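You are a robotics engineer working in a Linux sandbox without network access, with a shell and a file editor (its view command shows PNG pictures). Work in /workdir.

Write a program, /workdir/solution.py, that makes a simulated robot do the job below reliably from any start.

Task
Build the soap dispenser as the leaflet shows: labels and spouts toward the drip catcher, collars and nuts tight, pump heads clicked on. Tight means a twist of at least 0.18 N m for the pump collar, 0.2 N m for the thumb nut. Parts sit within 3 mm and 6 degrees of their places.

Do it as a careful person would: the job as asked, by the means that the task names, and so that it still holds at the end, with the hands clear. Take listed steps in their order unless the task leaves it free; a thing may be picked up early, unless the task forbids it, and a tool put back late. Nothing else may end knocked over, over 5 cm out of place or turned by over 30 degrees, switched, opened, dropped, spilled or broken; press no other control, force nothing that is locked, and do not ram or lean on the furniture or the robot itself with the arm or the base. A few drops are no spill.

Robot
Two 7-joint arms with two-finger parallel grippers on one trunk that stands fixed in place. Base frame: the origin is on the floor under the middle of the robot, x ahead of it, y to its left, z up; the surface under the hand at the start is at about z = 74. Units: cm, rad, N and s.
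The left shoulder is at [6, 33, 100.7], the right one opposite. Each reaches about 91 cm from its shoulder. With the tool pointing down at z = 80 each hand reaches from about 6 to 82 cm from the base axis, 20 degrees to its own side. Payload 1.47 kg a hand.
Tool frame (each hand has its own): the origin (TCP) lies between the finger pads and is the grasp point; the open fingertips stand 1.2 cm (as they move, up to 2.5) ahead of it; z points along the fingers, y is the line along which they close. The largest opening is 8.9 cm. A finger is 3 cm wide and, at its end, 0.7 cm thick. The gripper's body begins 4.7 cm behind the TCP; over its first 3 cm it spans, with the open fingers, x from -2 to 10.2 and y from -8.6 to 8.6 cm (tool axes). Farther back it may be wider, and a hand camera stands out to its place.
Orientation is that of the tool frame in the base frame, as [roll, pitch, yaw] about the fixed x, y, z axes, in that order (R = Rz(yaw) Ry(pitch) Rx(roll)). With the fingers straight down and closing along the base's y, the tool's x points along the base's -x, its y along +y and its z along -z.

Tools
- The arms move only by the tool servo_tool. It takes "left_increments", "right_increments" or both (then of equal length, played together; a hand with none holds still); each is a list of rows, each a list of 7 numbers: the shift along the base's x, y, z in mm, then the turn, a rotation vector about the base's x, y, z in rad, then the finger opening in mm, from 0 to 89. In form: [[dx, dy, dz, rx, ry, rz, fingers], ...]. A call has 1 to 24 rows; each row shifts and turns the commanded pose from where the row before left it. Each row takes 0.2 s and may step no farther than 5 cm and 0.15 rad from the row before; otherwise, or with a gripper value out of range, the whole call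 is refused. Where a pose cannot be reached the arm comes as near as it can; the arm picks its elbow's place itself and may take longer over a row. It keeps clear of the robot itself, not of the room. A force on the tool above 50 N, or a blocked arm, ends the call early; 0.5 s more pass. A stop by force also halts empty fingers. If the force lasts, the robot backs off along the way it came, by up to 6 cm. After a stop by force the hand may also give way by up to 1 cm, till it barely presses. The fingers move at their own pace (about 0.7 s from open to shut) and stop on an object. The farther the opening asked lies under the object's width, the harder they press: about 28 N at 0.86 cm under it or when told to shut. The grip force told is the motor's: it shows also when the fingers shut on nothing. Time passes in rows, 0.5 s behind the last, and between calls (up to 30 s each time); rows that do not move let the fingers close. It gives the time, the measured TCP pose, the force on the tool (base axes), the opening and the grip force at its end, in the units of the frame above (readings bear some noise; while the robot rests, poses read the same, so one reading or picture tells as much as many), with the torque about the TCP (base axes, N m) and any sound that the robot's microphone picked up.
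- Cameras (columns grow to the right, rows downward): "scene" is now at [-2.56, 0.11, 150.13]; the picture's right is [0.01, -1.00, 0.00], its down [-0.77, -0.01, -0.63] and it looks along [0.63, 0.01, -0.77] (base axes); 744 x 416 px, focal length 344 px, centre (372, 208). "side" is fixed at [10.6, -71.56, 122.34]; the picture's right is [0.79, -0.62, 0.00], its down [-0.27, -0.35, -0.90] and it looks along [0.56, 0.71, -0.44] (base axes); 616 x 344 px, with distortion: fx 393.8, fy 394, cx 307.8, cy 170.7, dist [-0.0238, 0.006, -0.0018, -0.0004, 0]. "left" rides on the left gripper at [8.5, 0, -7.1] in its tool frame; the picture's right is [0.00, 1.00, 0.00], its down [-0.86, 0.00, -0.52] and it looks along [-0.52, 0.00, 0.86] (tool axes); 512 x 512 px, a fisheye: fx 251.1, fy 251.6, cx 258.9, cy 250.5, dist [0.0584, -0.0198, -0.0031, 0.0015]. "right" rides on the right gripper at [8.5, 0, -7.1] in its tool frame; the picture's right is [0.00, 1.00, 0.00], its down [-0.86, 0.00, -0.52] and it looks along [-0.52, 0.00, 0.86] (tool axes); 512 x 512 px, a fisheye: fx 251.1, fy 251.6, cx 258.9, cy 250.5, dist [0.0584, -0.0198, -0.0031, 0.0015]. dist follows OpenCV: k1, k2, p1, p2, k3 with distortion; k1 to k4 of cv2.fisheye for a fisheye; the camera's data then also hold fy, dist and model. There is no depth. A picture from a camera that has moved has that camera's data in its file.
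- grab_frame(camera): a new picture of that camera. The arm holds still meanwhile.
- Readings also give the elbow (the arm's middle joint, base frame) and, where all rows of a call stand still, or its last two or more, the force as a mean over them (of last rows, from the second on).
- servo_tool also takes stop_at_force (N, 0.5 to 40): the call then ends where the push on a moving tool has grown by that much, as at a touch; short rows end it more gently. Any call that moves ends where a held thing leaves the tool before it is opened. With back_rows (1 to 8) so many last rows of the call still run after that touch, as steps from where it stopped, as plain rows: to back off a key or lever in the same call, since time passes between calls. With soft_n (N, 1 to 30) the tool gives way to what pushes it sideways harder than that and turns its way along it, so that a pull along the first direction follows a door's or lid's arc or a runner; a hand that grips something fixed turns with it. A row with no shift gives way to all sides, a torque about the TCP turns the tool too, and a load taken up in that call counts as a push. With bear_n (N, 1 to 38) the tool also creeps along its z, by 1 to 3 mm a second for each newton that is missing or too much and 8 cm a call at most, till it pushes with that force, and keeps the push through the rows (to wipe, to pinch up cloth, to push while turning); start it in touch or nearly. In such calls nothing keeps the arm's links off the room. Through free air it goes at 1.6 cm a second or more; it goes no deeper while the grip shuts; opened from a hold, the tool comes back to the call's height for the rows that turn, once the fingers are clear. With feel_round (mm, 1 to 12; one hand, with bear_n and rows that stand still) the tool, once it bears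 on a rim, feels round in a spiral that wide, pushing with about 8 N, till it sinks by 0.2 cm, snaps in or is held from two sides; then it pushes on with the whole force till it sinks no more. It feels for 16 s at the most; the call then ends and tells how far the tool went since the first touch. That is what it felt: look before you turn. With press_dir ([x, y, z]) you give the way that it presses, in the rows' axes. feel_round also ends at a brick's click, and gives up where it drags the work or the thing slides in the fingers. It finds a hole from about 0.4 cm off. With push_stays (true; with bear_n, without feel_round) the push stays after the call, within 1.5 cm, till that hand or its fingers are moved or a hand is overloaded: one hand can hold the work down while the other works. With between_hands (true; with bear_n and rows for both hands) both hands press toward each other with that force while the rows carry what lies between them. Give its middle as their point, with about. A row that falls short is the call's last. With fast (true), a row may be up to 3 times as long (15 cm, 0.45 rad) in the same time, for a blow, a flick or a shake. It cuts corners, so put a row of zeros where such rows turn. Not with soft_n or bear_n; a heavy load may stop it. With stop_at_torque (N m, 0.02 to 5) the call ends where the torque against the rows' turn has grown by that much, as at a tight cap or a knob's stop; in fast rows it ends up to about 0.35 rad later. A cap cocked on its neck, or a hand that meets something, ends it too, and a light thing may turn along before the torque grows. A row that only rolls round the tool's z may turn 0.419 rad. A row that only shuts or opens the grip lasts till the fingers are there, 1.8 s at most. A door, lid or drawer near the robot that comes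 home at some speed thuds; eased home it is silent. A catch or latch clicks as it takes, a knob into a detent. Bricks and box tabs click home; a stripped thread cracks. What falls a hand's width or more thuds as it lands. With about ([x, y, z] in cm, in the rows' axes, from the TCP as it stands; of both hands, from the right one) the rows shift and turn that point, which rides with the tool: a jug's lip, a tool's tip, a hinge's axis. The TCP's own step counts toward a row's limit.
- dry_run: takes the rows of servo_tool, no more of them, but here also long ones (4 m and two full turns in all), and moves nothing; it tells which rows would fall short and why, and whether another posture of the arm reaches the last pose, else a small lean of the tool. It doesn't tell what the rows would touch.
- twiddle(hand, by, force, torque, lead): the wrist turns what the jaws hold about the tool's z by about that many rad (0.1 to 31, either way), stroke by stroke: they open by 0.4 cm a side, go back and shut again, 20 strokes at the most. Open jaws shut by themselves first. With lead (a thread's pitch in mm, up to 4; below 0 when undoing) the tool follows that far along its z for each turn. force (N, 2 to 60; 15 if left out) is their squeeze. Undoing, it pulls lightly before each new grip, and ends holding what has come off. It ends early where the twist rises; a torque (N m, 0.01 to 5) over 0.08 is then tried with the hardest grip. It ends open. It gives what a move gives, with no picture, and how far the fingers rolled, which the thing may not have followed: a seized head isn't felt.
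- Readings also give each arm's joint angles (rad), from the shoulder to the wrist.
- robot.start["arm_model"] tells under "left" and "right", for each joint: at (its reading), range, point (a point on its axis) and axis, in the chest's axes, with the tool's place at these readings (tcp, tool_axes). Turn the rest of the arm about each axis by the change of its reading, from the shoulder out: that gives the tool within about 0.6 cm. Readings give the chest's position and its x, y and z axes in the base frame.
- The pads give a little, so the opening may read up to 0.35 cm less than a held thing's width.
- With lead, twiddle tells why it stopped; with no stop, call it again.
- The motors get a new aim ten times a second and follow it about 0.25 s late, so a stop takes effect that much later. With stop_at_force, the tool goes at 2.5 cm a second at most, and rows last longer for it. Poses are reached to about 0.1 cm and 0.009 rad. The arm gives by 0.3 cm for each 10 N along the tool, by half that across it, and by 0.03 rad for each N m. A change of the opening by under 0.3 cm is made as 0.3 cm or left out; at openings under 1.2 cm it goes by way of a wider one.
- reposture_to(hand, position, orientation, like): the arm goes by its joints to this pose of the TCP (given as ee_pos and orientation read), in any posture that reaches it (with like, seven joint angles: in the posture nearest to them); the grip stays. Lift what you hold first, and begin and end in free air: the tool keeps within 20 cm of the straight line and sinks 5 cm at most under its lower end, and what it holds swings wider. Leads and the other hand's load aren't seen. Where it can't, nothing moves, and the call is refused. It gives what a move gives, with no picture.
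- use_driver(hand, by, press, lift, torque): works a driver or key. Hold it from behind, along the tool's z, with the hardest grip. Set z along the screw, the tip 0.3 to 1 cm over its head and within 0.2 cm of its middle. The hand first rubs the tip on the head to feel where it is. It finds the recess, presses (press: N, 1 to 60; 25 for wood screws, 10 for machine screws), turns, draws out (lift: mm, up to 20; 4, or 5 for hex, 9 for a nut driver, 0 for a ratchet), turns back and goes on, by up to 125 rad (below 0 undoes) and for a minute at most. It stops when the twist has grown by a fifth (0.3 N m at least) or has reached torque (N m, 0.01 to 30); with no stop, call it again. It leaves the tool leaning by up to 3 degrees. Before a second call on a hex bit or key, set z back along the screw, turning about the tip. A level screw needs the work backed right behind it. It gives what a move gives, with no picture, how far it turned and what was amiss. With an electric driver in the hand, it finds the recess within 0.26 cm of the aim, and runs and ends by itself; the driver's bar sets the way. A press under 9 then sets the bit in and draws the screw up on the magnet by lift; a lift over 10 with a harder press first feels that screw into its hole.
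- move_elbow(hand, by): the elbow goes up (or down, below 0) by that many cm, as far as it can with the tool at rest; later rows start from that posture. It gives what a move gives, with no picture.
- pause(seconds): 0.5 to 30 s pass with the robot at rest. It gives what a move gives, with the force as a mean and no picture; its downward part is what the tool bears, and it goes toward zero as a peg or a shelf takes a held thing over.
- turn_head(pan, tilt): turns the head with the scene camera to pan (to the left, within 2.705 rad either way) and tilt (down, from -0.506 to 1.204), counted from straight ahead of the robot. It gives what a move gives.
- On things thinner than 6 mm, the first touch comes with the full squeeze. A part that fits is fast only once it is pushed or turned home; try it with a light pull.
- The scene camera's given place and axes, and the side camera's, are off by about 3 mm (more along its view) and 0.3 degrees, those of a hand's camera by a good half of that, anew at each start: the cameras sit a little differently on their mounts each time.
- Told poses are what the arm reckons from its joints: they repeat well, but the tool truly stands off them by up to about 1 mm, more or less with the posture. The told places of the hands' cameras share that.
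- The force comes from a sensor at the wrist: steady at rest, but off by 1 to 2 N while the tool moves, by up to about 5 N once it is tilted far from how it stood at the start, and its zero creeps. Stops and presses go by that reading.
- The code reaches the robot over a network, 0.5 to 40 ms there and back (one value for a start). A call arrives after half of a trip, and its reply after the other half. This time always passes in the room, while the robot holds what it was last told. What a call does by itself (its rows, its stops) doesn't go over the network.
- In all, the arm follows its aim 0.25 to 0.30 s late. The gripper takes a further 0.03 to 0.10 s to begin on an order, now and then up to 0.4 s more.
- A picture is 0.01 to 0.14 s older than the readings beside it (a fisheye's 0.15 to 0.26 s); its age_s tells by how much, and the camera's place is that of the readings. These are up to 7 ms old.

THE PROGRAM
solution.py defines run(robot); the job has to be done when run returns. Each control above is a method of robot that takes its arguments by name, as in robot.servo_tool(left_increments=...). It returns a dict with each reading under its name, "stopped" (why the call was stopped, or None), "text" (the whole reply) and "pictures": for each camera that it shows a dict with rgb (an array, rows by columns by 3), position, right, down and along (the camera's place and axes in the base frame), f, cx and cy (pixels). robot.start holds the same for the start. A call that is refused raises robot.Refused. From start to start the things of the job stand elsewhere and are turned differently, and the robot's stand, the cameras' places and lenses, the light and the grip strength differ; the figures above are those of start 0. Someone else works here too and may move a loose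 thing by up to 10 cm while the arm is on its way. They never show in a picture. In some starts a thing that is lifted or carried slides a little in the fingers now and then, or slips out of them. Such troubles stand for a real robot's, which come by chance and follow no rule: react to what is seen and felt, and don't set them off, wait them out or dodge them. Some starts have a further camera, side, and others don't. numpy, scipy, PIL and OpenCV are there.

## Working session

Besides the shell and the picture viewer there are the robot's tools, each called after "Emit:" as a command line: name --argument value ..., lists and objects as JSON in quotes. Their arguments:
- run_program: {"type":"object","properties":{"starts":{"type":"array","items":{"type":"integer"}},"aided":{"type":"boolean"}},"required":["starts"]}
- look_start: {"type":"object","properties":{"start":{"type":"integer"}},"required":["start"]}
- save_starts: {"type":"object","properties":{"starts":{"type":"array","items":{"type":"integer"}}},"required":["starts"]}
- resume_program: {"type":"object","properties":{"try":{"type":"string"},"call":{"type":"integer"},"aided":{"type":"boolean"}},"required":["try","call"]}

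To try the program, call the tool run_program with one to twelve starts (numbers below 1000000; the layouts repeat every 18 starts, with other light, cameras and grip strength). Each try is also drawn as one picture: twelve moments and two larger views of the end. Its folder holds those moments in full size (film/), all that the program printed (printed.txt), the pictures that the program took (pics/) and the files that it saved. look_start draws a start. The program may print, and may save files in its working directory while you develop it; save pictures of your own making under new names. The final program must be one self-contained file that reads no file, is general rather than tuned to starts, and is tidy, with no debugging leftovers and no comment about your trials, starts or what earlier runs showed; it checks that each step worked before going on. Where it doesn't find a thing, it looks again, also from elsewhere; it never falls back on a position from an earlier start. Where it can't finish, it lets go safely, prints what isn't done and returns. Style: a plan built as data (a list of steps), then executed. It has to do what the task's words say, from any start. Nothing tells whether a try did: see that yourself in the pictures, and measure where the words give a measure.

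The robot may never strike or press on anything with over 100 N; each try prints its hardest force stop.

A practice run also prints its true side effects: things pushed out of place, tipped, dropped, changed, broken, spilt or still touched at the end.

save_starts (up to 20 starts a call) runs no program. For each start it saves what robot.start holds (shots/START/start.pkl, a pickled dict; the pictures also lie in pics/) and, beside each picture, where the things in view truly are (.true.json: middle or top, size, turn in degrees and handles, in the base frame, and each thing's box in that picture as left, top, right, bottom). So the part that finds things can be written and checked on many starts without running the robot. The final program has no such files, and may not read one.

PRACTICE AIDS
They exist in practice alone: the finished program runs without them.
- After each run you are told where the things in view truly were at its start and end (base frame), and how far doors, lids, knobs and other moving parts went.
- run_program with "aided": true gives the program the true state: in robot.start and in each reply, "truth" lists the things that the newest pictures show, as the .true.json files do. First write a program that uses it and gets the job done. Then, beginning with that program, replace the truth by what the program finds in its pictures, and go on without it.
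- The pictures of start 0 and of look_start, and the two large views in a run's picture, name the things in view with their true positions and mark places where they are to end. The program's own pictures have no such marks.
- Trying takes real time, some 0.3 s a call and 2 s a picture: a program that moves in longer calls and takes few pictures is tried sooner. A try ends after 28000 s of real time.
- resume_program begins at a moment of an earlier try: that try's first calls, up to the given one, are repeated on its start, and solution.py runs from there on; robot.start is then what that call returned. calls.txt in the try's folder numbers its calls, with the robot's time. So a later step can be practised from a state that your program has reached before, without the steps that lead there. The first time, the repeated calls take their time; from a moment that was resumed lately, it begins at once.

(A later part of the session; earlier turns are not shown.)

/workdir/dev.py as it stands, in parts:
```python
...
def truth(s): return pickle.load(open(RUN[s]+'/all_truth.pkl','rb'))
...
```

```bash
cd /workdir; cat lib0.py; cat collect.py; cat tab.py; python tab.py
```

```text
import numpy as np, cv2, math, pickle
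from scipy.spatial.transform import Rotation as Rot
np.set_printoptions(precision=3,suppress=True)
def rpy(o): return Rot.from_euler('xyz', o).as_matrix()
def to_rpy(R): return Rot.from_matrix(R).as_euler('xyz')
def Rz(a): return Rot.from_rotvec([0,0,a]).as_matrix()
def Ry(a): return Rot.from_rotvec([0,a,0]).as_matrix()
def Rx(a): return Rot.from_rotvec([a,0,0]).as_matrix()
DOWN=np.diag([1.,-1,-1])
D=math.radians
def down(yaw=0,tilt=0):
    "camera side toward yaw (deg); fingers lean toward the camera side by tilt"
    return Rz(D(yaw))@Ry(-D(tilt))@DOWN

class Bot:
    def __init__(s,robot):
        s.r=robot; s.last=dict(robot.start); s.grip={h:min(89,s.last[h+'_grip_width']*10) for h in('left','right')}
    def up(s,rep,show=False,h=None):
        s.last.update(rep)
        if show or rep.get('stopped'): s.say(rep,h)
        return rep
    def say(s,rep,h):
        o='left' if h=='right' else 'right'
        print(' | '.join(l.replace(h+'_','') for l in rep['text'].split('\n') if not l.startswith((o,'chest','head',h+'_elbow'))))
    def pos(s,h): return np.array(s.last[h+'_ee_pos'],float)
    def R(s,h): return rpy(s.last[h+'_orientation'])
    def rows(s,h,rows,show=False,**kw):
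        rows=[[float(x) for x in r] for r in rows]
        s.grip[h]=rows[-1][6]
        while rows:
            rep=s.up(s.r.servo_tool(**{h+'_increments':rows[:24]},**kw),show,h); rows=rows[24:]
            if rep['stopped']: break
        return rep
    def move(s,h,p=None,R=None,g=None,step=4.0,turn=0.14,show=False,still=0,w=None,**kw):
        p0,R0=s.pos(h),s.R(h)
        p=p0 if p is None else np.array(p,float); R=R0 if R is None else R
        if g is not None: s.grip[h]=g
        d=p-p0
        if w is None: w=Rot.from_matrix(R@R0.T).as_rotvec()
        w=np.array(w,float)
        n=max(1,int(math.ceil(max(np.linalg.norm(d)/step,np.linalg.norm(w)/turn))))
        rows=[[*(d*10/n),*(w/n),s.grip[h]]]*n+[[0]*6+[s.grip[h]]]*still
        return s.rows(h,rows,show,**kw)
    def snap(s,cam,name):
        rep=s.r.grab_frame(camera=cam)
        p=rep['pictures'][cam]
        pickle.dump({'pic':p,'truth':rep.get('truth'),'state':{k:v for k,v in s.last.items() if k not in('pictures','truth')}},open(name+'.pkl','wb'))
        cv2.imwrite(name+'.png',p['rgb'][:,:,::-1])
        s.truth=rep.get('truth')
        return p
    def view(s,h,p,R,name):
        s.move(h,p,R,still=3,show=True); return s.snap(h,name)

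SH={'left':np.array([6,33,100.7]),'right':np.array([6,-33,100.7])}
def margin(h,p,R):
    z=R[:,2]; d=np.array(p)-24.68*z-SH[h]; a=d@z; r=np.linalg.norm(d-a*z)
    return 64.89-math.hypot(a,r-7.6)
def tip(w): return 1.2+math.sqrt(5.5**2-(w/2-.9)**2)-4.204
def lean_R(yaw,lean=(0,0)):
    return Rot.from_rotvec([lean[1],-lean[0],0]).as_matrix()@Rz(yaw)@DOWN
def tilted(yaw,tilt): return (D(yaw),D(tilt)*np.array([math.cos(D(yaw)),math.sin(D(yaw))]))
def split(R):
    z=R[:,2]; a=math.acos(max(-1,min(1,-z[2]))); n=math.hypot(z[0],z[1])+1e-12; lean=a*z[:2]/n
    F=Rot.from_rotvec([lean[1],-lean[0],0]).as_matrix().T@R
    return math.atan2(F[1,0],F[0,0]),lean
def attitude(b,h):
    yaw,lean=split(b.R(h)); d=b.pos(h)-SH[h]
    guess=math.atan2(d[1],d[0])+(1 if h=='left' else -1)*b.last[h+'_joint angles'][6]
    return yaw+2*math.pi*round((guess-yaw)/(2*math.pi)),lean
def go(b,h,*way,g=None,still=0,step=4.0,show=True,**kw):
    p=b.pos(h); yaw,lean=attitude(b,h); rows=[]; R=lean_R(yaw,lean)
    if g is not None: b.grip[h]=g
    for w in way:
        q=np.array(w[0],float); y2,l2=w[1] if len(w)>1 else (yaw,lean)
        m=margin(h,q,lean_R(y2,l2))
        if m<1: print('margin',q,round(m,2))
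        n=max(1,math.ceil(max(np.linalg.norm(q-p)/step,math.hypot(y2-yaw,np.linalg.norm(l2-lean))/0.14)))
        for i in range(1,n+1):
            R2=lean_R(yaw+(y2-yaw)*i/n,lean+(l2-lean)*i/n)
            rows.append([*((q-p)*10/n),*Rot.from_matrix(R2@R.T).as_rotvec(),b.grip[h]]); R=R2
        p,yaw,lean=q,y2,l2
    rows+=[[0]*6+[b.grip[h]]]*still
    return b.rows(h,rows,show,**kw)
def grip(b,h,g): return b.rows(h,[[0]*6+[g]]*2,True)
def tr(b,name,cam='scene'):
    rep=b.r.grab_frame(camera=cam); T=[t for t in rep['truth'] if name in t['name']]
    for t in T: print('   TRUE',{k:v for k,v in t.items() if k!='size'})
    return T
from scipy.optimize import least_squares
def fk(m,q):
    R=np.eye(3);t=np.zeros(3);pts=[]
    for i in range(7):
        p=np.array(m['point'][i]);a=np.array(m['axis'][i]);a=a/np.linalg.norm(a)
        pts.append(R@p+t)
        Ri=Rot.from_rotvec(a*(q[i]-m['at'][i])).as_matrix()
        t=R@(p-Ri@p)+t;R=R@Ri
    c=np.array([0,0,100.7])
    return R@np.array(m['tcp'])+t+c,R@np.array(m['tool_axes']).T,np.array(pts)+c
def swivel(h,pts):
    u=pts[4]-pts[0]; u/=np.linalg.norm(u); e=pts[3]-pts[0]
    up=np.array([0,0,1.])-u[2]*u; up/=np.linalg.norm(up); out=np.cross(up,u)*(1 if h=='left' else -1)
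    return math.atan2(e@out,e@up)
def ik(m,h,p,R,sw=0.5):
    def res(q):
        a,B,pts=fk(m,q)
        return np.r_[a-p,20*Rot.from_matrix(B@R.T).as_rotvec(),10*(swivel(h,pts)-sw)]
    lo,hi=np.array(m['range']).T; lo=lo.copy(); lo[1]=0.05; lo[3]=0.45
    r=least_squares(res,[-0.5,0.6,0.8,1.6,0,1.1,0],bounds=(lo,hi))
    return r.x,r.cost
def home(b,h,p,att,sw=0.5):
    R=lean_R(*att); q,c=ik(b.r.start['arm_model'][h],h,np.array(p,float),R,sw); print('ik',q,c)
    return b.up(b.r.reposture_to(hand=h,position=[float(x) for x in p],orientation=to_rpy(R).tolist(),like=q.tolist()),True,h)
def _say(s,rep,h):
    o='left' if h=='right' else 'right'
    sw=swivel(h,fk(s.r.start['arm_model'][h],s.last[h+'_joint angles'])[2])
    print(' | '.join(l.replace(h+'_','') for l in rep['text'].split('\n') if not l.startswith((o,'chest','head',h+'_elbow',h+' joints allow'))),f'sw {math.degrees(sw):.0f}')
Bot.say=_say
def az(h,p): return math.degrees(math.atan2(p[1]-SH[h][1],p[0]-SH[h][0]))
def _say(s,rep,h):
    o='left' if h=='right' else 'right'; L=s.last
    skip=(o,'chest','head',h+'_',h+' joints allow','clock','stops so far')
    f=lambda v:','.join(f'{x:g}' for x in v)
    yaw,lean=split(s.R(h))
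    print(f"{L['clock']} {h[0]} p {f(L[h+'_ee_pos'])} yaw {math.degrees(yaw):.1f} lean {f(np.degrees(lean).round(1))} F {f(L[h+'_ft_force'])} T {f(L[h+'_torque'])} w {L[h+'_grip_width']} g {L[h+'_grip_force']}",
       ' | '.join(l.replace('the force on the tool changed by as much as was asked; the commanded pose now lies on the row\'s line, as far along as the tool got','force') for l in rep['text'].split('\n') if not l.startswith(skip)))
Bot.say=_say
def tr(b,name,cam='scene',near=None):
    rep=b.r.grab_frame(camera=cam); T=[t for t in rep['truth'] if name in t['name']]
    if near is not None: T=sorted(T,key=lambda t:np.hypot(t['centre'][0]-near[0],t['centre'][1]-near[1]))[:1]
    for t in T: print('   TRUE',t['name'],t['centre'],t['yaw'],t['tilt'],t['foot_top_z'])
    return T
def tcp(xy,z,yaw,tilt,w=2.5,s=None):
    Rm=lean_R(*tilted(yaw,tilt)); s=-0.75*min(1,tilt/25) if s is None else s
    return np.array([*xy,z])-Rm@np.array([s,0,tip(w)])
def run(robot):
    b=Bot(robot); L,R='left','right'; q=dict(show=False); T={}
    PARK={L:[40,46,106],R:[40,-46,106]}; log=open('log.txt','w')
    def snap(c,n):
        b.snap(c,n)
        for t in b.truth: T[(t['name'],tuple(t['centre']))]=t
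    def fix(h,p,att):
        p=np.array(p,float); u=p-SH[h]; u[2]=0; u/=np.linalg.norm(u)
        while margin(h,p,lean_R(*att))<1.2: p-=0.3*u
        return p
    def over(h,xy,z,yaw,tilt,name,back=0,direct=False):
        att=tilted(yaw,tilt); p=np.array([*xy,0])-lean_R(*att)@[8.5,0,-7.1]-back*np.array([math.cos(D(yaw)),math.sin(D(yaw)),0]); p[2]=z
        p=fix(h,p,att); p0=b.pos(h); way=[]
        if p0[2]<94: way.append((fix(h,[*p0[:2],94],attitude(b,h)),))
        if z<94: way.append((fix(h,[*p[:2],94],att),att))
        go(b,h,*way,(p,att),still=3,**q); snap(h,name)
        j=b.last[h+'_joint angles']; sw=swivel(h,fk(b.r.start['arm_model'][h],j)[2])
        print(name,b.last['clock'],j,round(sw,2),np.linalg.norm(b.pos(h)-p).round(2),file=log,flush=True)
    def park(h):
        p0=b.pos(h); go(b,h,(fix(h,[*p0[:2],max(p0[2],98)],attitude(b,h)),),(PARK[h],tilted(0,20)),still=3,**q)
    for h in (R,L):
        go(b,h,([45,SH[h][1]*1.1,106],),**q); park(h)
    robot.turn_head(pan=0.05,tilt=0.88); park(L); snap('scene','s_scene'); snap(L,'s_l0'); snap(R,'s_r0')
    over(L,(68,32),104,0,25,'s_l1'); over(L,(42,12),104,-20,25,'s_l2'); park(L)
    over(R,(60,-28),104,0,25,'s_r1'); over(R,(68,-2),104,20,25,'s_r2')
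    import cv2
    d=robot.start['pictures']
    x0=[65,70]; 
    # base from the dark plate
    BASE=None
    p=pickle.load(open('s_scene.pkl','rb'))['pic']; M=np.array([p['right'],p['down'],p['along']])
    X,Y=np.meshgrid(np.arange(45,85,.25),np.arange(-35,35,.25),indexing='ij'); Q=(np.dstack([X,Y,X*0+75.2])-p['position'])@M.T
    im=cv2.remap(p['rgb'].mean(2).astype(np.float32),(Q[...,0]/Q[...,2]*p['f']+p['cx']).astype(np.float32),(Q[...,1]/Q[...,2]*p['f']+p['cy']).astype(np.float32),1)
    s=cv2.blur(im,(116,60)); i=np.unravel_index(s[30:-30,58:-58].argmin(),s[30:-30,58:-58].shape); base=np.array([X[i[0]+30,0]+3,Y[0,i[1]+58]])
    def things(n): return sorted([t for t in T.values() if n in t['name']],key=lambda t:t['centre'][1])
    for h in (R,L):
        a=az(h,base)
        over(h,base+[-3,0],94,a,31,f'c_{h[0]}0')
        for k,da in enumerate((-75,75)):
            u=np.array([math.cos(D(a+da)),math.sin(D(a+da))])
            over(h,base+[-4,0]+9*u,93,a+da,0,f'c_{h[0]}{k+1}')
        if h==R:
            c=np.mean([t['centre'][:2] for t in things('collar')+things('head')+things('nut')],0)
            over(h,c+[3,0],94,az(h,c),25,'tray')
            for n,k,z in (('collar',1,82),('nut',0,82),('head',2,82)):
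                c=np.array(things(n)[k]['centre'][:2]); over(h,c+[4,0],z,0,20,n)
            c=np.array(things('tube')[1]['centre'][:2]); over(h,c,100,az(h,c),31,'rack',back=7); over(h,c,92,az(h,c),28,'tube',back=-4)
        for n in ('shampoo','conditioner','body','catcher','bar'):
            for t in things(n):
                c=np.array(t['centre'][:2])
                if (c[1]>0)==(h==L):
                    over(h,c,96,az(h,c),31,n+'0',back=-3)
                    if n in ('catcher','bar'):
                        y=(t['yaw']-az(h,c)+90)%180-90+az(h,c); over(h,c,90,y,10,n+'1',back=-7)
                    else: over(h,c,90,az(h,c),15 if np.linalg.norm(c-SH[h][:2])<74 else 40,n+'1',back=-5 if np.linalg.norm(c-SH[h][:2])<74 else -2)
        park(h)
    pickle.dump(list(T.values()),open('all_truth.pkl','wb'))
import json,glob,pickle,sys
import numpy as np
for s in range(18):
    T={}
    for f in glob.glob(f'shots/{s}/pics/*.true.json'):
        for t in json.load(open(f))['things']:
            T[(t['name'],tuple(t['centre']))]=t
    d=pickle.load(open(f'shots/{s}/start.pkl','rb'))
    print('==',s,'L',d['left_ee_pos'],'R',d['right_ee_pos'],'chest',d['chest position'],'head',d['head pan, tilt'],list(d['pictures']), 'f',d['pictures']['scene']['f'],d['pictures']['left']['f'], d['pictures']['left']['rgb'].shape)
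    print('  ',' | '.join(f"{k[0].replace(' bottle','').replace('pump ','')} {k[1][0]:.0f},{k[1][1]:.0f},{k[1][2]:.1f} y{t['yaw']:.0f}" for k,t in sorted(T.items())))
== 0 L [38.39, 7.8, 106.56] R [39.64, -23.87, 106.26] chest [0.01, -0.0, 100.71] head [0.014, 0.883] ['scene', 'right', 'left', 'side'] f 343.9 251.1 (512, 512, 3)
   body wash 48,-1,79.5 y4 | conditioner 71,23,79.5 y49 | drip catcher 44,22,74.8 y-63 | lock bar 59,32,74.4 y-90 | collar 58,-22,75.2 y92 | collar 59,-28,75.2 y92 | collar 59,-34,75.2 y92 | head 49,-22,75.4 y-88 | head 50,-28,75.4 y-88 | head 50,-35,75.4 y-88 | tube 70,-38,81.3 y56 | tube 73,-34,81.3 y56 | tube 76,-29,81.3 y56 | shampoo 80,10,79.5 y24 | thumb nut 50,-40,75.1 y92 | thumb nut 58,-40,75.1 y92
== 1 L [39.03, 3.55, 107.89] R [42.51, -47.94, 106.07] chest [0.02, -0.0, 100.69] head [-0.155, 0.93] ['scene', 'right', 'left', 'side'] f 280.1 251.1 (512, 512, 3)
   body wash 64,32,79.5 y-16 | conditioner 47,16,79.5 y42 | drip catcher 35,-4,74.8 y124 | lock bar 77,-3,74.4 y-104 | collar 52,-49,75.2 y64 | collar 55,-44,75.2 y64 | collar 57,-38,75.2 y64 | head 44,-45,75.4 y-116 | head 46,-40,75.4 y-116 | head 49,-34,75.4 y-116 | tube 72,-45,81.3 y82 | tube 73,-40,81.3 y82 | tube 73,-34,81.3 y82 | shampoo 69,18,79.5 y-87 | thumb nut 41,-50,75.1 y64 | thumb nut 48,-54,75.1 y64
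== 2 L [44.89, 11.22, 99.3] R [40.38, -22.59, 108.24] chest [-0.01, 0.0, 100.69] head [-0.054, 0.881] ['scene', 'right', 'left', 'side'] f 289.2 251.1 (512, 512, 3)
   body wash 42,26,79.5 y-58 | conditioner 75,4,79.5 y68 | drip catcher 44,4,74.8 y-79 | lock bar 58,30,74.4 y-59 | collar 55,-36,75.2 y79 | collar 56,-30,75.2 y79 | collar 57,-23,75.2 y79 | head 46,-34,75.4 y-101 | head 47,-28,75.4 y-101 | head 48,-22,75.4 y-101 | tube 69,-32,81.3 y76 | tube 70,-27,81.3 y76 | tube 72,-21,81.3 y76 | shampoo 78,28,79.5 y-18 | thumb nut 45,-40,75.1 y79 | thumb nut 53,-41,75.1 y79
== 3 L [37.09, 12.44, 108.75] R [57.76, -31.08, 101.59] chest [-0.02, 0.02, 100.7] head [0.152, 0.887] ['scene', 'right', 'left', 'side'] f 266.9 251.1 (512, 512, 3)
   body wash 75,2,79.5 y-134 | conditioner 67,26,79.5 y152 | drip catcher 36,18,74.8 y82 | lock bar 58,38,74.4 y-87 | collar 58,-29,75.2 y88 | collar 58,-22,75.2 y88 | collar 58,-16,75.2 y88 | head 49,-29,75.4 y-92 | head 49,-22,75.4 y-92 | head 49,-16,75.4 y-92 | tube 69,-16,81.3 y96 | tube 69,-21,81.3 y96 | tube 70,-27,81.3 y96 | shampoo 82,29,79.5 y29 | thumb nut 49,-34,75.1 y88 | thumb nut 57,-35,75.1 y88
== 4 L [45.58, 8.1, 104.51] R [46.31, -35.21, 100.49] chest [0.0, 0.02, 100.7] head [0.068, 0.901] ['scene', 'right', 'left', 'side'] f 257.2 251.1 (512, 512, 3)
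   body wash 75,-16,79.5 y21 | conditioner 30,17,79.5 y78 | drip catcher 37,2,74.8 y107 | lock bar 50,41,74.4 y59 | collar 58,-46,75.2 y74 | collar 59,-39,75.2 y74 | collar 61,-33,75.2 y74 | head 49,-43,75.4 y-106 | head 51,-37,75.4 y-106 | head 52,-31,75.4 y-106 | tube 73,-43,81.3 y84 | tube 74,-38,81.3 y84 | tube 74,-32,81.3 y84 | shampoo 90,16,79.5 y51 | thumb nut 47,-48,75.1 y74 | thumb nut 55,-51,75.1 y74
== 5 L [36.71, 13.68, 108.23] R [36.56, -13.97, 108.66] chest [0.01, -0.0, 100.68] head [0.272, 0.916] ['scene', 'right', 'left', 'side'] f 294.4 251.1 (512, 512, 3)
   body wash 36,44,79.5 y-150 | conditioner 85,35,79.5 y160 | drip catcher 47,29,74.8 y106 | lock bar 63,42,74.4 y-107 | collar 57,-14,75.2 y93 | collar 58,-20,75.2 y93 | collar 58,-27,75.2 y93 | head 48,-14,75.4 y-87 | head 49,-21,75.4 y-87 | head 49,-27,75.4 y-87 | tube 74,-19,81.3 y78 | tube 75,-14,81.3 y78 | tube 76,-8,81.3 y78 | shampoo 77,22,79.5 y-131 | thumb nut 49,-33,75.1 y93 | thumb nut 57,-33,75.1 y93
== 6 L [39.02, 2.88, 109.01] R [43.45, -41.32, 103.41] chest [0.0, 0.0, 100.7] head [-0.204, 0.918] ['scene', 'right', 'left', 'side'] f 283.1 251.1 (512, 512, 3)
   body wash 49,24,79.5 y-44 | conditioner 72,20,79.5 y126 | drip catcher 36,0,74.8 y-68 | lock bar 49,-5,74.4 y-87 | collar 50,-34,75.2 y119 | collar 53,-39,75.2 y119 | collar 56,-45,75.2 y119 | head 42,-38,75.4 y-61 | head 46,-44,75.4 y-61 | head 49,-49,75.4 y-61 | tube 71,-42,81.3 y67 | tube 73,-37,81.3 y67 | tube 75,-32,81.3 y67 | shampoo 90,11,79.5 y34 | thumb nut 52,-54,75.1 y119 | thumb nut 58,-50,75.1 y119
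== 7 L [44.89, 11.64, 102.83] R [40.2, -22.9, 109.87] chest [-0.0, 0.0, 100.68] head [-0.094, 0.909] ['scene', 'right', 'left', 'side'] f 295.1 251.1 (512, 512, 3)
   body wash 47,8,79.5 y-71 | conditioner 72,18,79.5 y-28 | drip catcher 40,24,74.8 y8 | lock bar 64,26,74.4 y-88 | collar 61,-30,75.2 y94 | collar 62,-36,75.2 y94 | collar 62,-42,75.2 y94 | head 52,-30,75.4 y-86 | head 53,-37,75.4 y-86 | head 53,-43,75.4 y-86 | tube 81,-29,81.3 y86 | tube 81,-24,81.3 y86 | tube 81,-18,81.3 y86 | shampoo 75,31,79.5 y83 | thumb nut 54,-49,75.1 y94 | thumb nut 61,-48,75.1 y94
== 8 L [43.52, 15.97, 103.11] R [43.35, -16.33, 105.86] chest [0.0, -0.01, 100.71] head [0.11, 0.873] ['scene', 'right', 'left', 'side'] f 318.5 251.1 (512, 512, 3)
   body wash 77,4,79.5 y80 | conditioner 75,16,79.5 y29 | drip catcher 41,10,74.8 y-97 | lock bar 60,51,74.4 y-103 | collar 61,-25,75.2 y87 | collar 62,-18,75.2 y87 | collar 62,-12,75.2 y87 | head 52,-24,75.4 y-93 | head 53,-18,75.4 y-93 | head 53,-11,75.4 y-93 | tube 74,-23,81.3 y78 | tube 76,-17,81.3 y78 | tube 77,-12,81.3 y78 | shampoo 74,40,79.5 y143 | thumb nut 52,-30,75.1 y87 | thumb nut 60,-30,75.1 y87
== 9 L [44.97, 10.91, 99.36] R [39.68, -23.82, 110.24] chest [0.0, -0.01, 100.7] head [-0.026, 0.892] ['scene', 'right', 'left', 'side'] f 319.7 251.1 (512, 512, 3)
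   body wash 52,41,79.5 y2 | conditioner 79,37,79.5 y43 | drip catcher 44,11,74.8 y-166 | lock bar 62,36,74.4 y-92 | collar 62,-38,75.2 y86 | collar 62,-31,75.2 y86 | collar 63,-25,75.2 y86 | head 53,-37,75.4 y-94 | head 53,-30,75.4 y-94 | head 54,-24,75.4 y-94 | tube 73,-30,81.3 y83 | tube 74,-25,81.3 y83 | tube 74,-20,81.3 y83 | shampoo 74,23,79.5 y-11 | thumb nut 52,-43,75.1 y86 | thumb nut 60,-43,75.1 y86
== 10 L [37.56, 10.99, 107.15] R [43.72, -24.14, 104.23] chest [0.0, -0.01, 100.68] head [0.009, 0.888] ['scene', 'right', 'left', 'side'] f 289.4 251.1 (512, 512, 3)
   body wash 79,36,79.5 y-134 | conditioner 38,25,79.5 y170 | drip catcher 52,39,74.8 y-89 | lock bar 64,40,74.4 y-94 | collar 55,-17,75.2 y107 | collar 56,-23,75.2 y107 | collar 58,-29,75.2 y107 | head 46,-20,75.4 y-73 | head 48,-26,75.4 y-73 | head 50,-32,75.4 y-73 | tube 72,-30,81.3 y76 | tube 74,-24,81.3 y76 | tube 75,-19,81.3 y76 | shampoo 84,47,79.5 y139 | thumb nut 52,-38,75.1 y107 | thumb nut 59,-35,75.1 y107
== 11 L [35.83, 15.99, 108.75] R [41.3, -21.08, 103.51] chest [-0.01, 0.0, 100.69] head [0.225, 0.86] ['scene', 'right', 'left', 'side'] f 262.4 251.1 (512, 512, 3)
   body wash 48,8,79.5 y154 | conditioner 84,38,79.5 y60 | drip catcher 53,41,74.8 y40 | lock bar 65,58,74.4 y173 | collar 61,-16,75.2 y99 | collar 62,-23,75.2 y99 | collar 63,-29,75.2 y99 | head 52,-18,75.4 y-81 | head 53,-24,75.4 y-81 | head 54,-30,75.4 y-81 | tube 74,-17,81.3 y105 | tube 75,-22,81.3 y105 | tube 77,-28,81.3 y105 | shampoo 76,24,79.5 y-144 | thumb nut 55,-36,75.1 y99 | thumb nut 63,-35,75.1 y99
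== 12 L [42.99, 17.15, 102.97] R [42.51, -18.29, 107.18] chest [-0.02, 0.01, 100.7] head [0.115, 0.876] ['scene', 'right', 'left', 'side'] f 342.2 251.1 (512, 512, 3)
   body wash 79,-3,79.5 y-99 | conditioner 75,29,79.5 y118 | drip catcher 50,2,74.8 y101 | lock bar 63,39,74.4 y98 | collar 55,-31,75.2 y89 | collar 55,-25,75.2 y89 | collar 55,-18,75.2 y89 | head 46,-31,75.4 y-91 | head 46,-25,75.4 y-91 | head 46,-18,75.4 y-91 | tube 74,-36,81.3 y55 | tube 77,-32,81.3 y55 | tube 80,-27,81.3 y55 | shampoo 77,41,79.5 y-136 | thumb nut 46,-37,75.1 y89 | thumb nut 54,-37,75.1 y89
== 13 L [45.05, 10.49, 100.57] R [40.81, -21.79, 109.98] chest [0.01, -0.01, 100.73] head [0.045, 0.892] ['scene', 'right', 'left', 'side'] f 339.5 251.1 (512, 512, 3)
   body wash 72,26,79.5 y-100 | conditioner 77,36,79.5 y-85 | drip catcher 45,23,74.8 y-180 | lock bar 64,36,74.4 y-92 | collar 61,-36,75.2 y80 | collar 62,-29,75.2 y80 | collar 63,-23,75.2 y80 | head 52,-34,75.4 y-100 | head 53,-28,75.4 y-100 | head 54,-22,75.4 y-100 | tube 78,-25,81.3 y86 | tube 78,-19,81.3 y86 | tube 78,-14,81.3 y86 | shampoo 46,36,79.5 y32 | thumb nut 51,-40,75.1 y80 | thumb nut 59,-41,75.1 y80
== 14 L [38.45, 7.62, 110.22] R [41.92, -33.06, 105.21] chest [-0.01, 0.01, 100.7] head [-0.059, 0.948] ['scene', 'right', 'left', 'side'] f 256.1 251.1 (512, 512, 3)
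   body wash 48,-8,79.5 y73 | conditioner 82,36,79.5 y97 | drip catcher 36,21,74.8 y179 | lock bar 44,38,74.4 y18 | collar 53,-23,75.2 y105 | collar 54,-29,75.2 y105 | collar 56,-35,75.2 y105 | head 44,-25,75.4 y-75 | head 46,-31,75.4 y-75 | head 47,-37,75.4 y-75 | tube 68,-39,81.3 y73 | tube 69,-34,81.3 y73 | tube 71,-29,81.3 y73 | shampoo 85,28,79.5 y107 | thumb nut 49,-43,75.1 y105 | thumb nut 56,-41,75.1 y105
== 15 L [38.19, 8.65, 106.06] R [39.25, -24.54, 104.32] chest [-0.01, -0.02, 100.69] head [-0.119, 0.873] ['scene', 'right', 'left', 'side'] f 289.8 251.1 (512, 512, 3)
   body wash 73,23,79.5 y-126 | conditioner 78,-6,79.5 y124 | drip catcher 75,41,74.8 y138 | lock bar 48,21,74.4 y-103 | collar 61,-21,75.2 y98 | collar 62,-28,75.2 y98 | collar 63,-34,75.2 y98 | head 52,-23,75.4 y-82 | head 53,-29,75.4 y-82 | head 54,-35,75.4 y-82 | tube 73,-36,81.3 y89 | tube 73,-31,81.3 y89 | tube 74,-25,81.3 y89 | shampoo 78,12,79.5 y31 | thumb nut 54,-41,75.1 y98 | thumb nut 62,-40,75.1 y98
== 16 L [45.25, 9.6, 103.19] R [38.18, -26.12, 106.19] chest [-0.0, 0.01, 100.7] head [0.173, 0.895] ['scene', 'right', 'left', 'side'] f 293.9 251.1 (512, 512, 3)
   body wash 37,18,79.5 y-130 | conditioner 44,8,79.5 y-82 | drip catcher 56,50,74.8 y-167 | lock bar 78,22,74.4 y-95 | collar 60,-34,75.2 y89 | collar 60,-28,75.2 y89 | collar 61,-22,75.2 y89 | head 52,-34,75.4 y-91 | head 52,-28,75.4 y-91 | head 52,-22,75.4 y-91 | tube 74,-22,81.3 y105 | tube 76,-27,81.3 y105 | tube 77,-32,81.3 y105 | shampoo 74,44,79.5 y-98 | thumb nut 51,-40,75.1 y89 | thumb nut 59,-40,75.1 y89
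== 17 L [43.83, 14.72, 105.59] R [41.42, -20.56, 103.45] chest [-0.01, 0.01, 100.7] head [-0.056, 0.887] ['scene', 'right', 'left', 'side'] f 249.4 251.1 (512, 512, 3)
   body wash 87,26,79.5 y-125 | conditioner 79,12,79.5 y54 | drip catcher 46,8,74.8 y98 | lock bar 66,31,74.4 y-72 | collar 54,-21,75.2 y95 | collar 54,-27,75.2 y95 | collar 55,-33,75.2 y95 | head 45,-21,75.4 y-85 | head 46,-28,75.4 y-85 | head 46,-34,75.4 y-85 | tube 67,-41,81.3 y88 | tube 68,-36,81.3 y88 | tube 68,-30,81.3 y88 | shampoo 53,41,79.5 y148 | thumb nut 47,-40,75.1 y95 | thumb nut 55,-39,75.1 y95
```

```bash
cd /workdir; cat mont.py; ls runs/012_start2; python mont.py v/a.png 3 1 0 runs/012_start2/s_l0.png runs/012_start2/s_l1.png runs/012_start2/s_l2.png runs/012_start2/s_r0.png runs/012_start2/s_r1.png runs/012_start2/s_r2.png; python mont.py v/b.png 1 2 0 runs/012_start2/s_scene.png
```

```text
import sys,cv2,numpy as np
# usage: mont.py out cols scale rot files...
out,cols,sc,rot=sys.argv[1],int(sys.argv[2]),float(sys.argv[3]),int(sys.argv[4])
ims=[]
for f in sys.argv[5:]:
    crop=None
    if '@' in f: f,c=f.split('@'); crop=[int(x) for x in c.split(',')]
    im=cv2.imread(f)
    if crop: im=im[crop[1]:crop[3],crop[0]:crop[2]]
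    if rot: im=im[::-1,::-1]
    im=cv2.resize(im,None,fx=sc,fy=sc,interpolation=cv2.INTER_CUBIC if sc>=1 else cv2.INTER_AREA)
    cv2.putText(im,f.split('/')[-1][:-4],(3,12),0,0.45,(0,255,255),1)
    ims.append(im)
h=max(i.shape[0] for i in ims); w=max(i.shape[1] for i in ims)
rows=(len(ims)+cols-1)//cols
W=np.zeros((rows*h,cols*w,3),np.uint8)
for k,i in enumerate(ims): W[k//cols*h:k//cols*h+i.shape[0],k%cols*w:k%cols*w+i.shape[1]]=i
cv2.imwrite(out,W)
all_truth.pkl
bar0.pkl
bar0.png
bar1.pkl
bar1.png
body0.pkl
body0.png
body1.pkl
body1.png
c_l0.pkl
c_l0.png
c_l1.pkl
c_l1.png
c_l2.pkl
c_l2.png
c_r0.pkl
c_r0.png
c_r1.pkl
c_r1.png
c_r2.pkl
c_r2.png
calls.txt
catcher0.pkl
catcher0.png
catcher1.pkl
catcher1.png
collar.pkl
collar.png
conditioner0.pkl
conditioner0.png
conditioner1.pkl
conditioner1.png
film
film.png
head.pkl
head.png
log.txt
nut.pkl
nut.png
pics
printed.txt
rack.pkl
rack.png
s_l0.pkl
s_l0.png
s_l1.pkl
s_l1.png
s_l2.pkl
s_l2.png
s_r0.pkl
s_r0.png
s_r1.pkl
s_r1.png
s_r2.pkl
s_r2.png
s_scene.pkl
s_scene.png
shampoo0.pkl
shampoo0.png
shampoo1.pkl
shampoo1.png
solution.py
tray.pkl
tray.png
tube.pkl
tube.png
```

View /workdir/v/a.png

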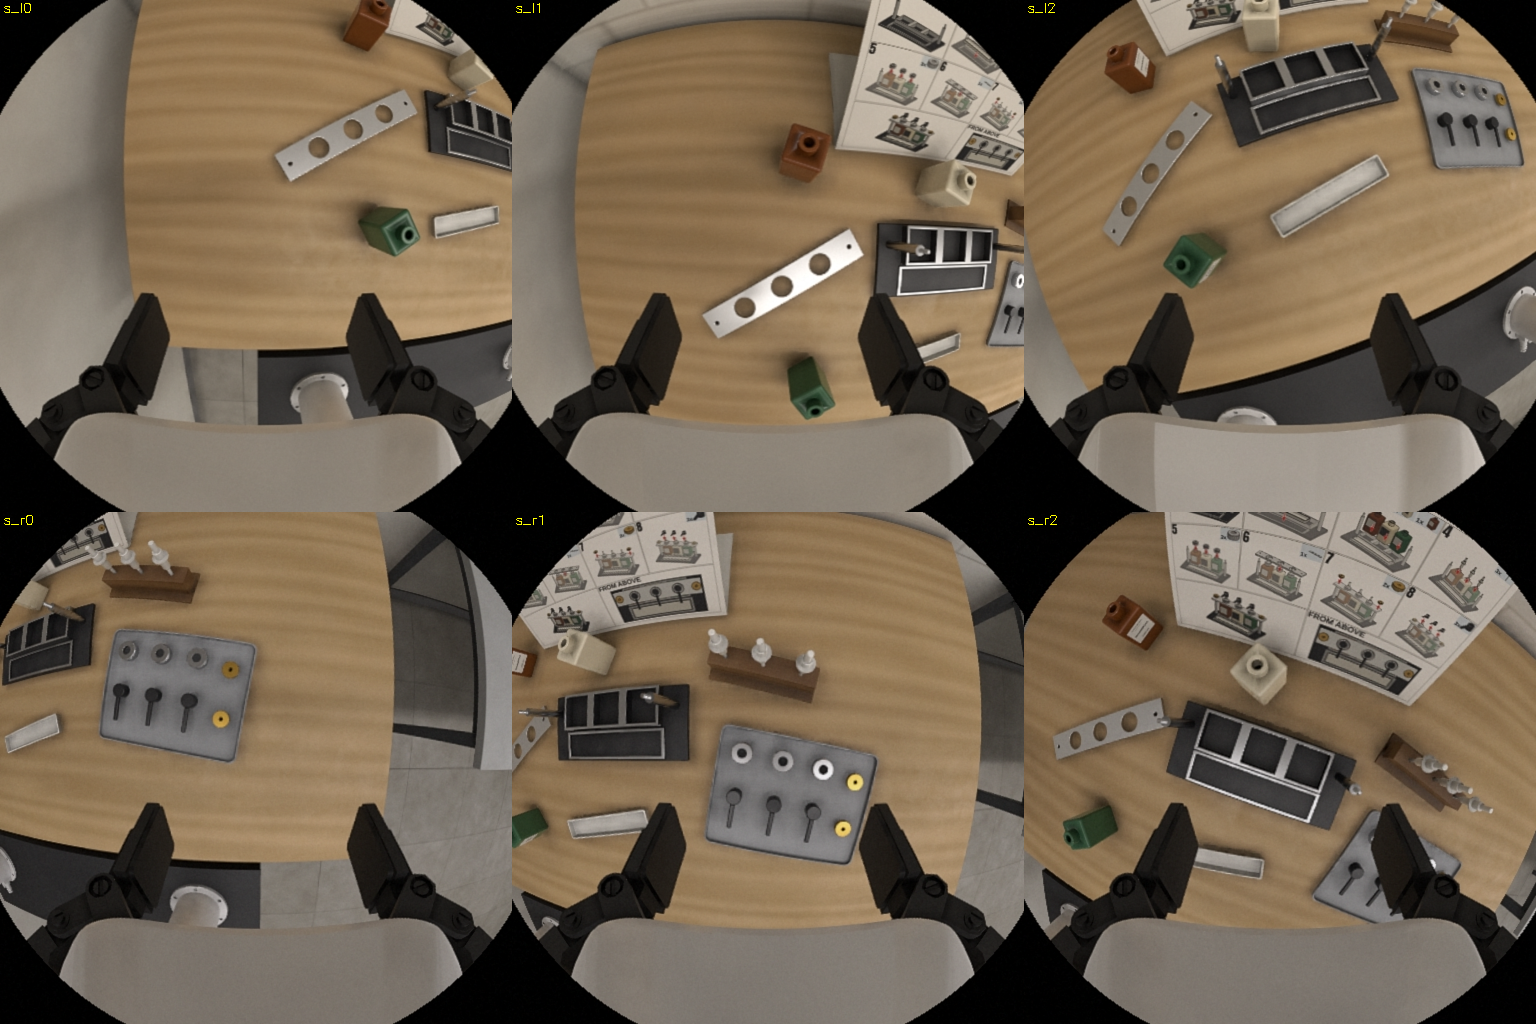

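View /workdir/v/b.png

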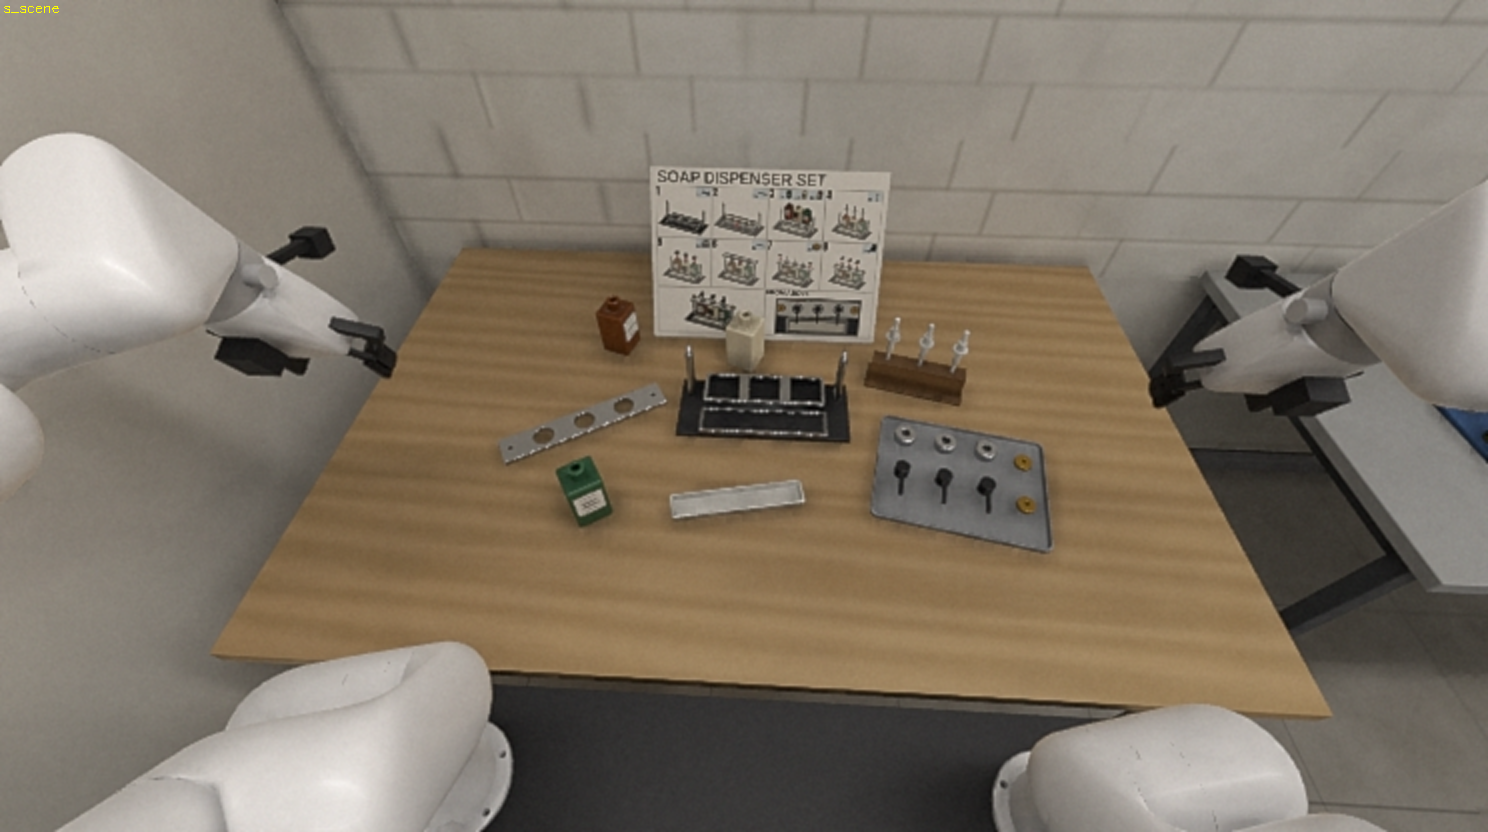

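```bash
cd /workdir; python -c "
from dev import *
for t in truth(2): print(t)
"; python mont.py v/a.png 4 0.75 0 runs/012_start2/{tray,collar,nut,head,rack,tube,shampoo0,shampoo1,conditioner0,conditioner1,catcher1,bar1}.png
```

```text
{'name': 'shampoo bottle', 'centre': [77.8, 27.5, 79.5], 'size': [5.4, 5.4, 11.0], 'yaw': -18.0, 'tilt': 0, 'foot_top_z': [74.0, 85.0]}
{'name': 'pump tube', 'centre': [71.5, -21.3, 81.3], 'size': [2.4, 2.4, 13.5], 'yaw': 76.0, 'tilt': 0, 'foot_top_z': [74.6, 88.1]}
{'name': 'conditioner bottle', 'centre': [75.0, 3.8, 79.5], 'size': [5.4, 5.4, 11.0], 'yaw': 68.0, 'tilt': 0, 'foot_top_z': [74.0, 85.0]}
{'name': 'pump tube', 'centre': [70.2, -26.6, 81.3], 'size': [2.4, 2.4, 13.5], 'yaw': 76.0, 'tilt': 0, 'foot_top_z': [74.6, 88.1]}
{'name': 'body wash bottle', 'centre': [41.7, 25.5, 79.5], 'size': [5.4, 5.4, 11.0], 'yaw': -58.0, 'tilt': 0, 'foot_top_z': [74.0, 85.0]}
{'name': 'pump tube', 'centre': [68.9, -32.0, 81.3], 'size': [2.4, 2.4, 13.5], 'yaw': 76.0, 'tilt': 0, 'foot_top_z': [74.6, 88.1]}
{'name': 'lock bar', 'centre': [58.2, 30.2, 74.4], 'size': [28.0, 5.0, 0.9], 'yaw': -59.0, 'tilt': 0, 'foot_top_z': [74.0, 74.9]}
{'name': 'drip catcher', 'centre': [43.8, 3.5, 74.8], 'size': [20.0, 4.0, 1.6], 'yaw': -79.0, 'tilt': 0, 'foot_top_z': [74.0, 75.6]}
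{'name': 'pump collar', 'centre': [57.3, -23.4, 75.2], 'size': [3.2, 3.2, 1.7], 'yaw': 79.0, 'tilt': 0, 'foot_top_z': [74.4, 76.1]}
{'name': 'pump head', 'centre': [48.5, -21.6, 75.4], 'size': [2.4, 6.4, 2.1], 'yaw': -101.0, 'tilt': 0, 'foot_top_z': [74.4, 76.5]}
{'name': 'pump collar', 'centre': [56.1, -29.6, 75.2], 'size': [3.2, 3.2, 1.7], 'yaw': 79.0, 'tilt': 0, 'foot_top_z': [74.4, 76.1]}
{'name': 'pump head', 'centre': [47.3, -27.9, 75.4], 'size': [2.4, 6.4, 2.1], 'yaw': -101.0, 'tilt': 0, 'foot_top_z': [74.4, 76.5]}
{'name': 'pump collar', 'centre': [54.9, -35.9, 75.2], 'size': [3.2, 3.2, 1.7], 'yaw': 79.0, 'tilt': 0, 'foot_top_z': [74.4, 76.1]}
{'name': 'pump head', 'centre': [46.0, -34.2, 75.4], 'size': [2.4, 6.4, 2.1], 'yaw': -101.0, 'tilt': 0, 'foot_top_z': [74.4, 76.5]}
{'name': 'thumb nut', 'centre': [52.8, -41.3, 75.1], 'size': [2.5, 2.5, 1.4], 'yaw': 79.0, 'tilt': 0, 'foot_top_z': [74.4, 75.8]}
{'name': 'thumb nut', 'centre': [45.0, -39.8, 75.1], 'size': [2.5, 2.5, 1.4], 'yaw': 79.0, 'tilt': 0, 'foot_top_z': [74.4, 75.8]}
```

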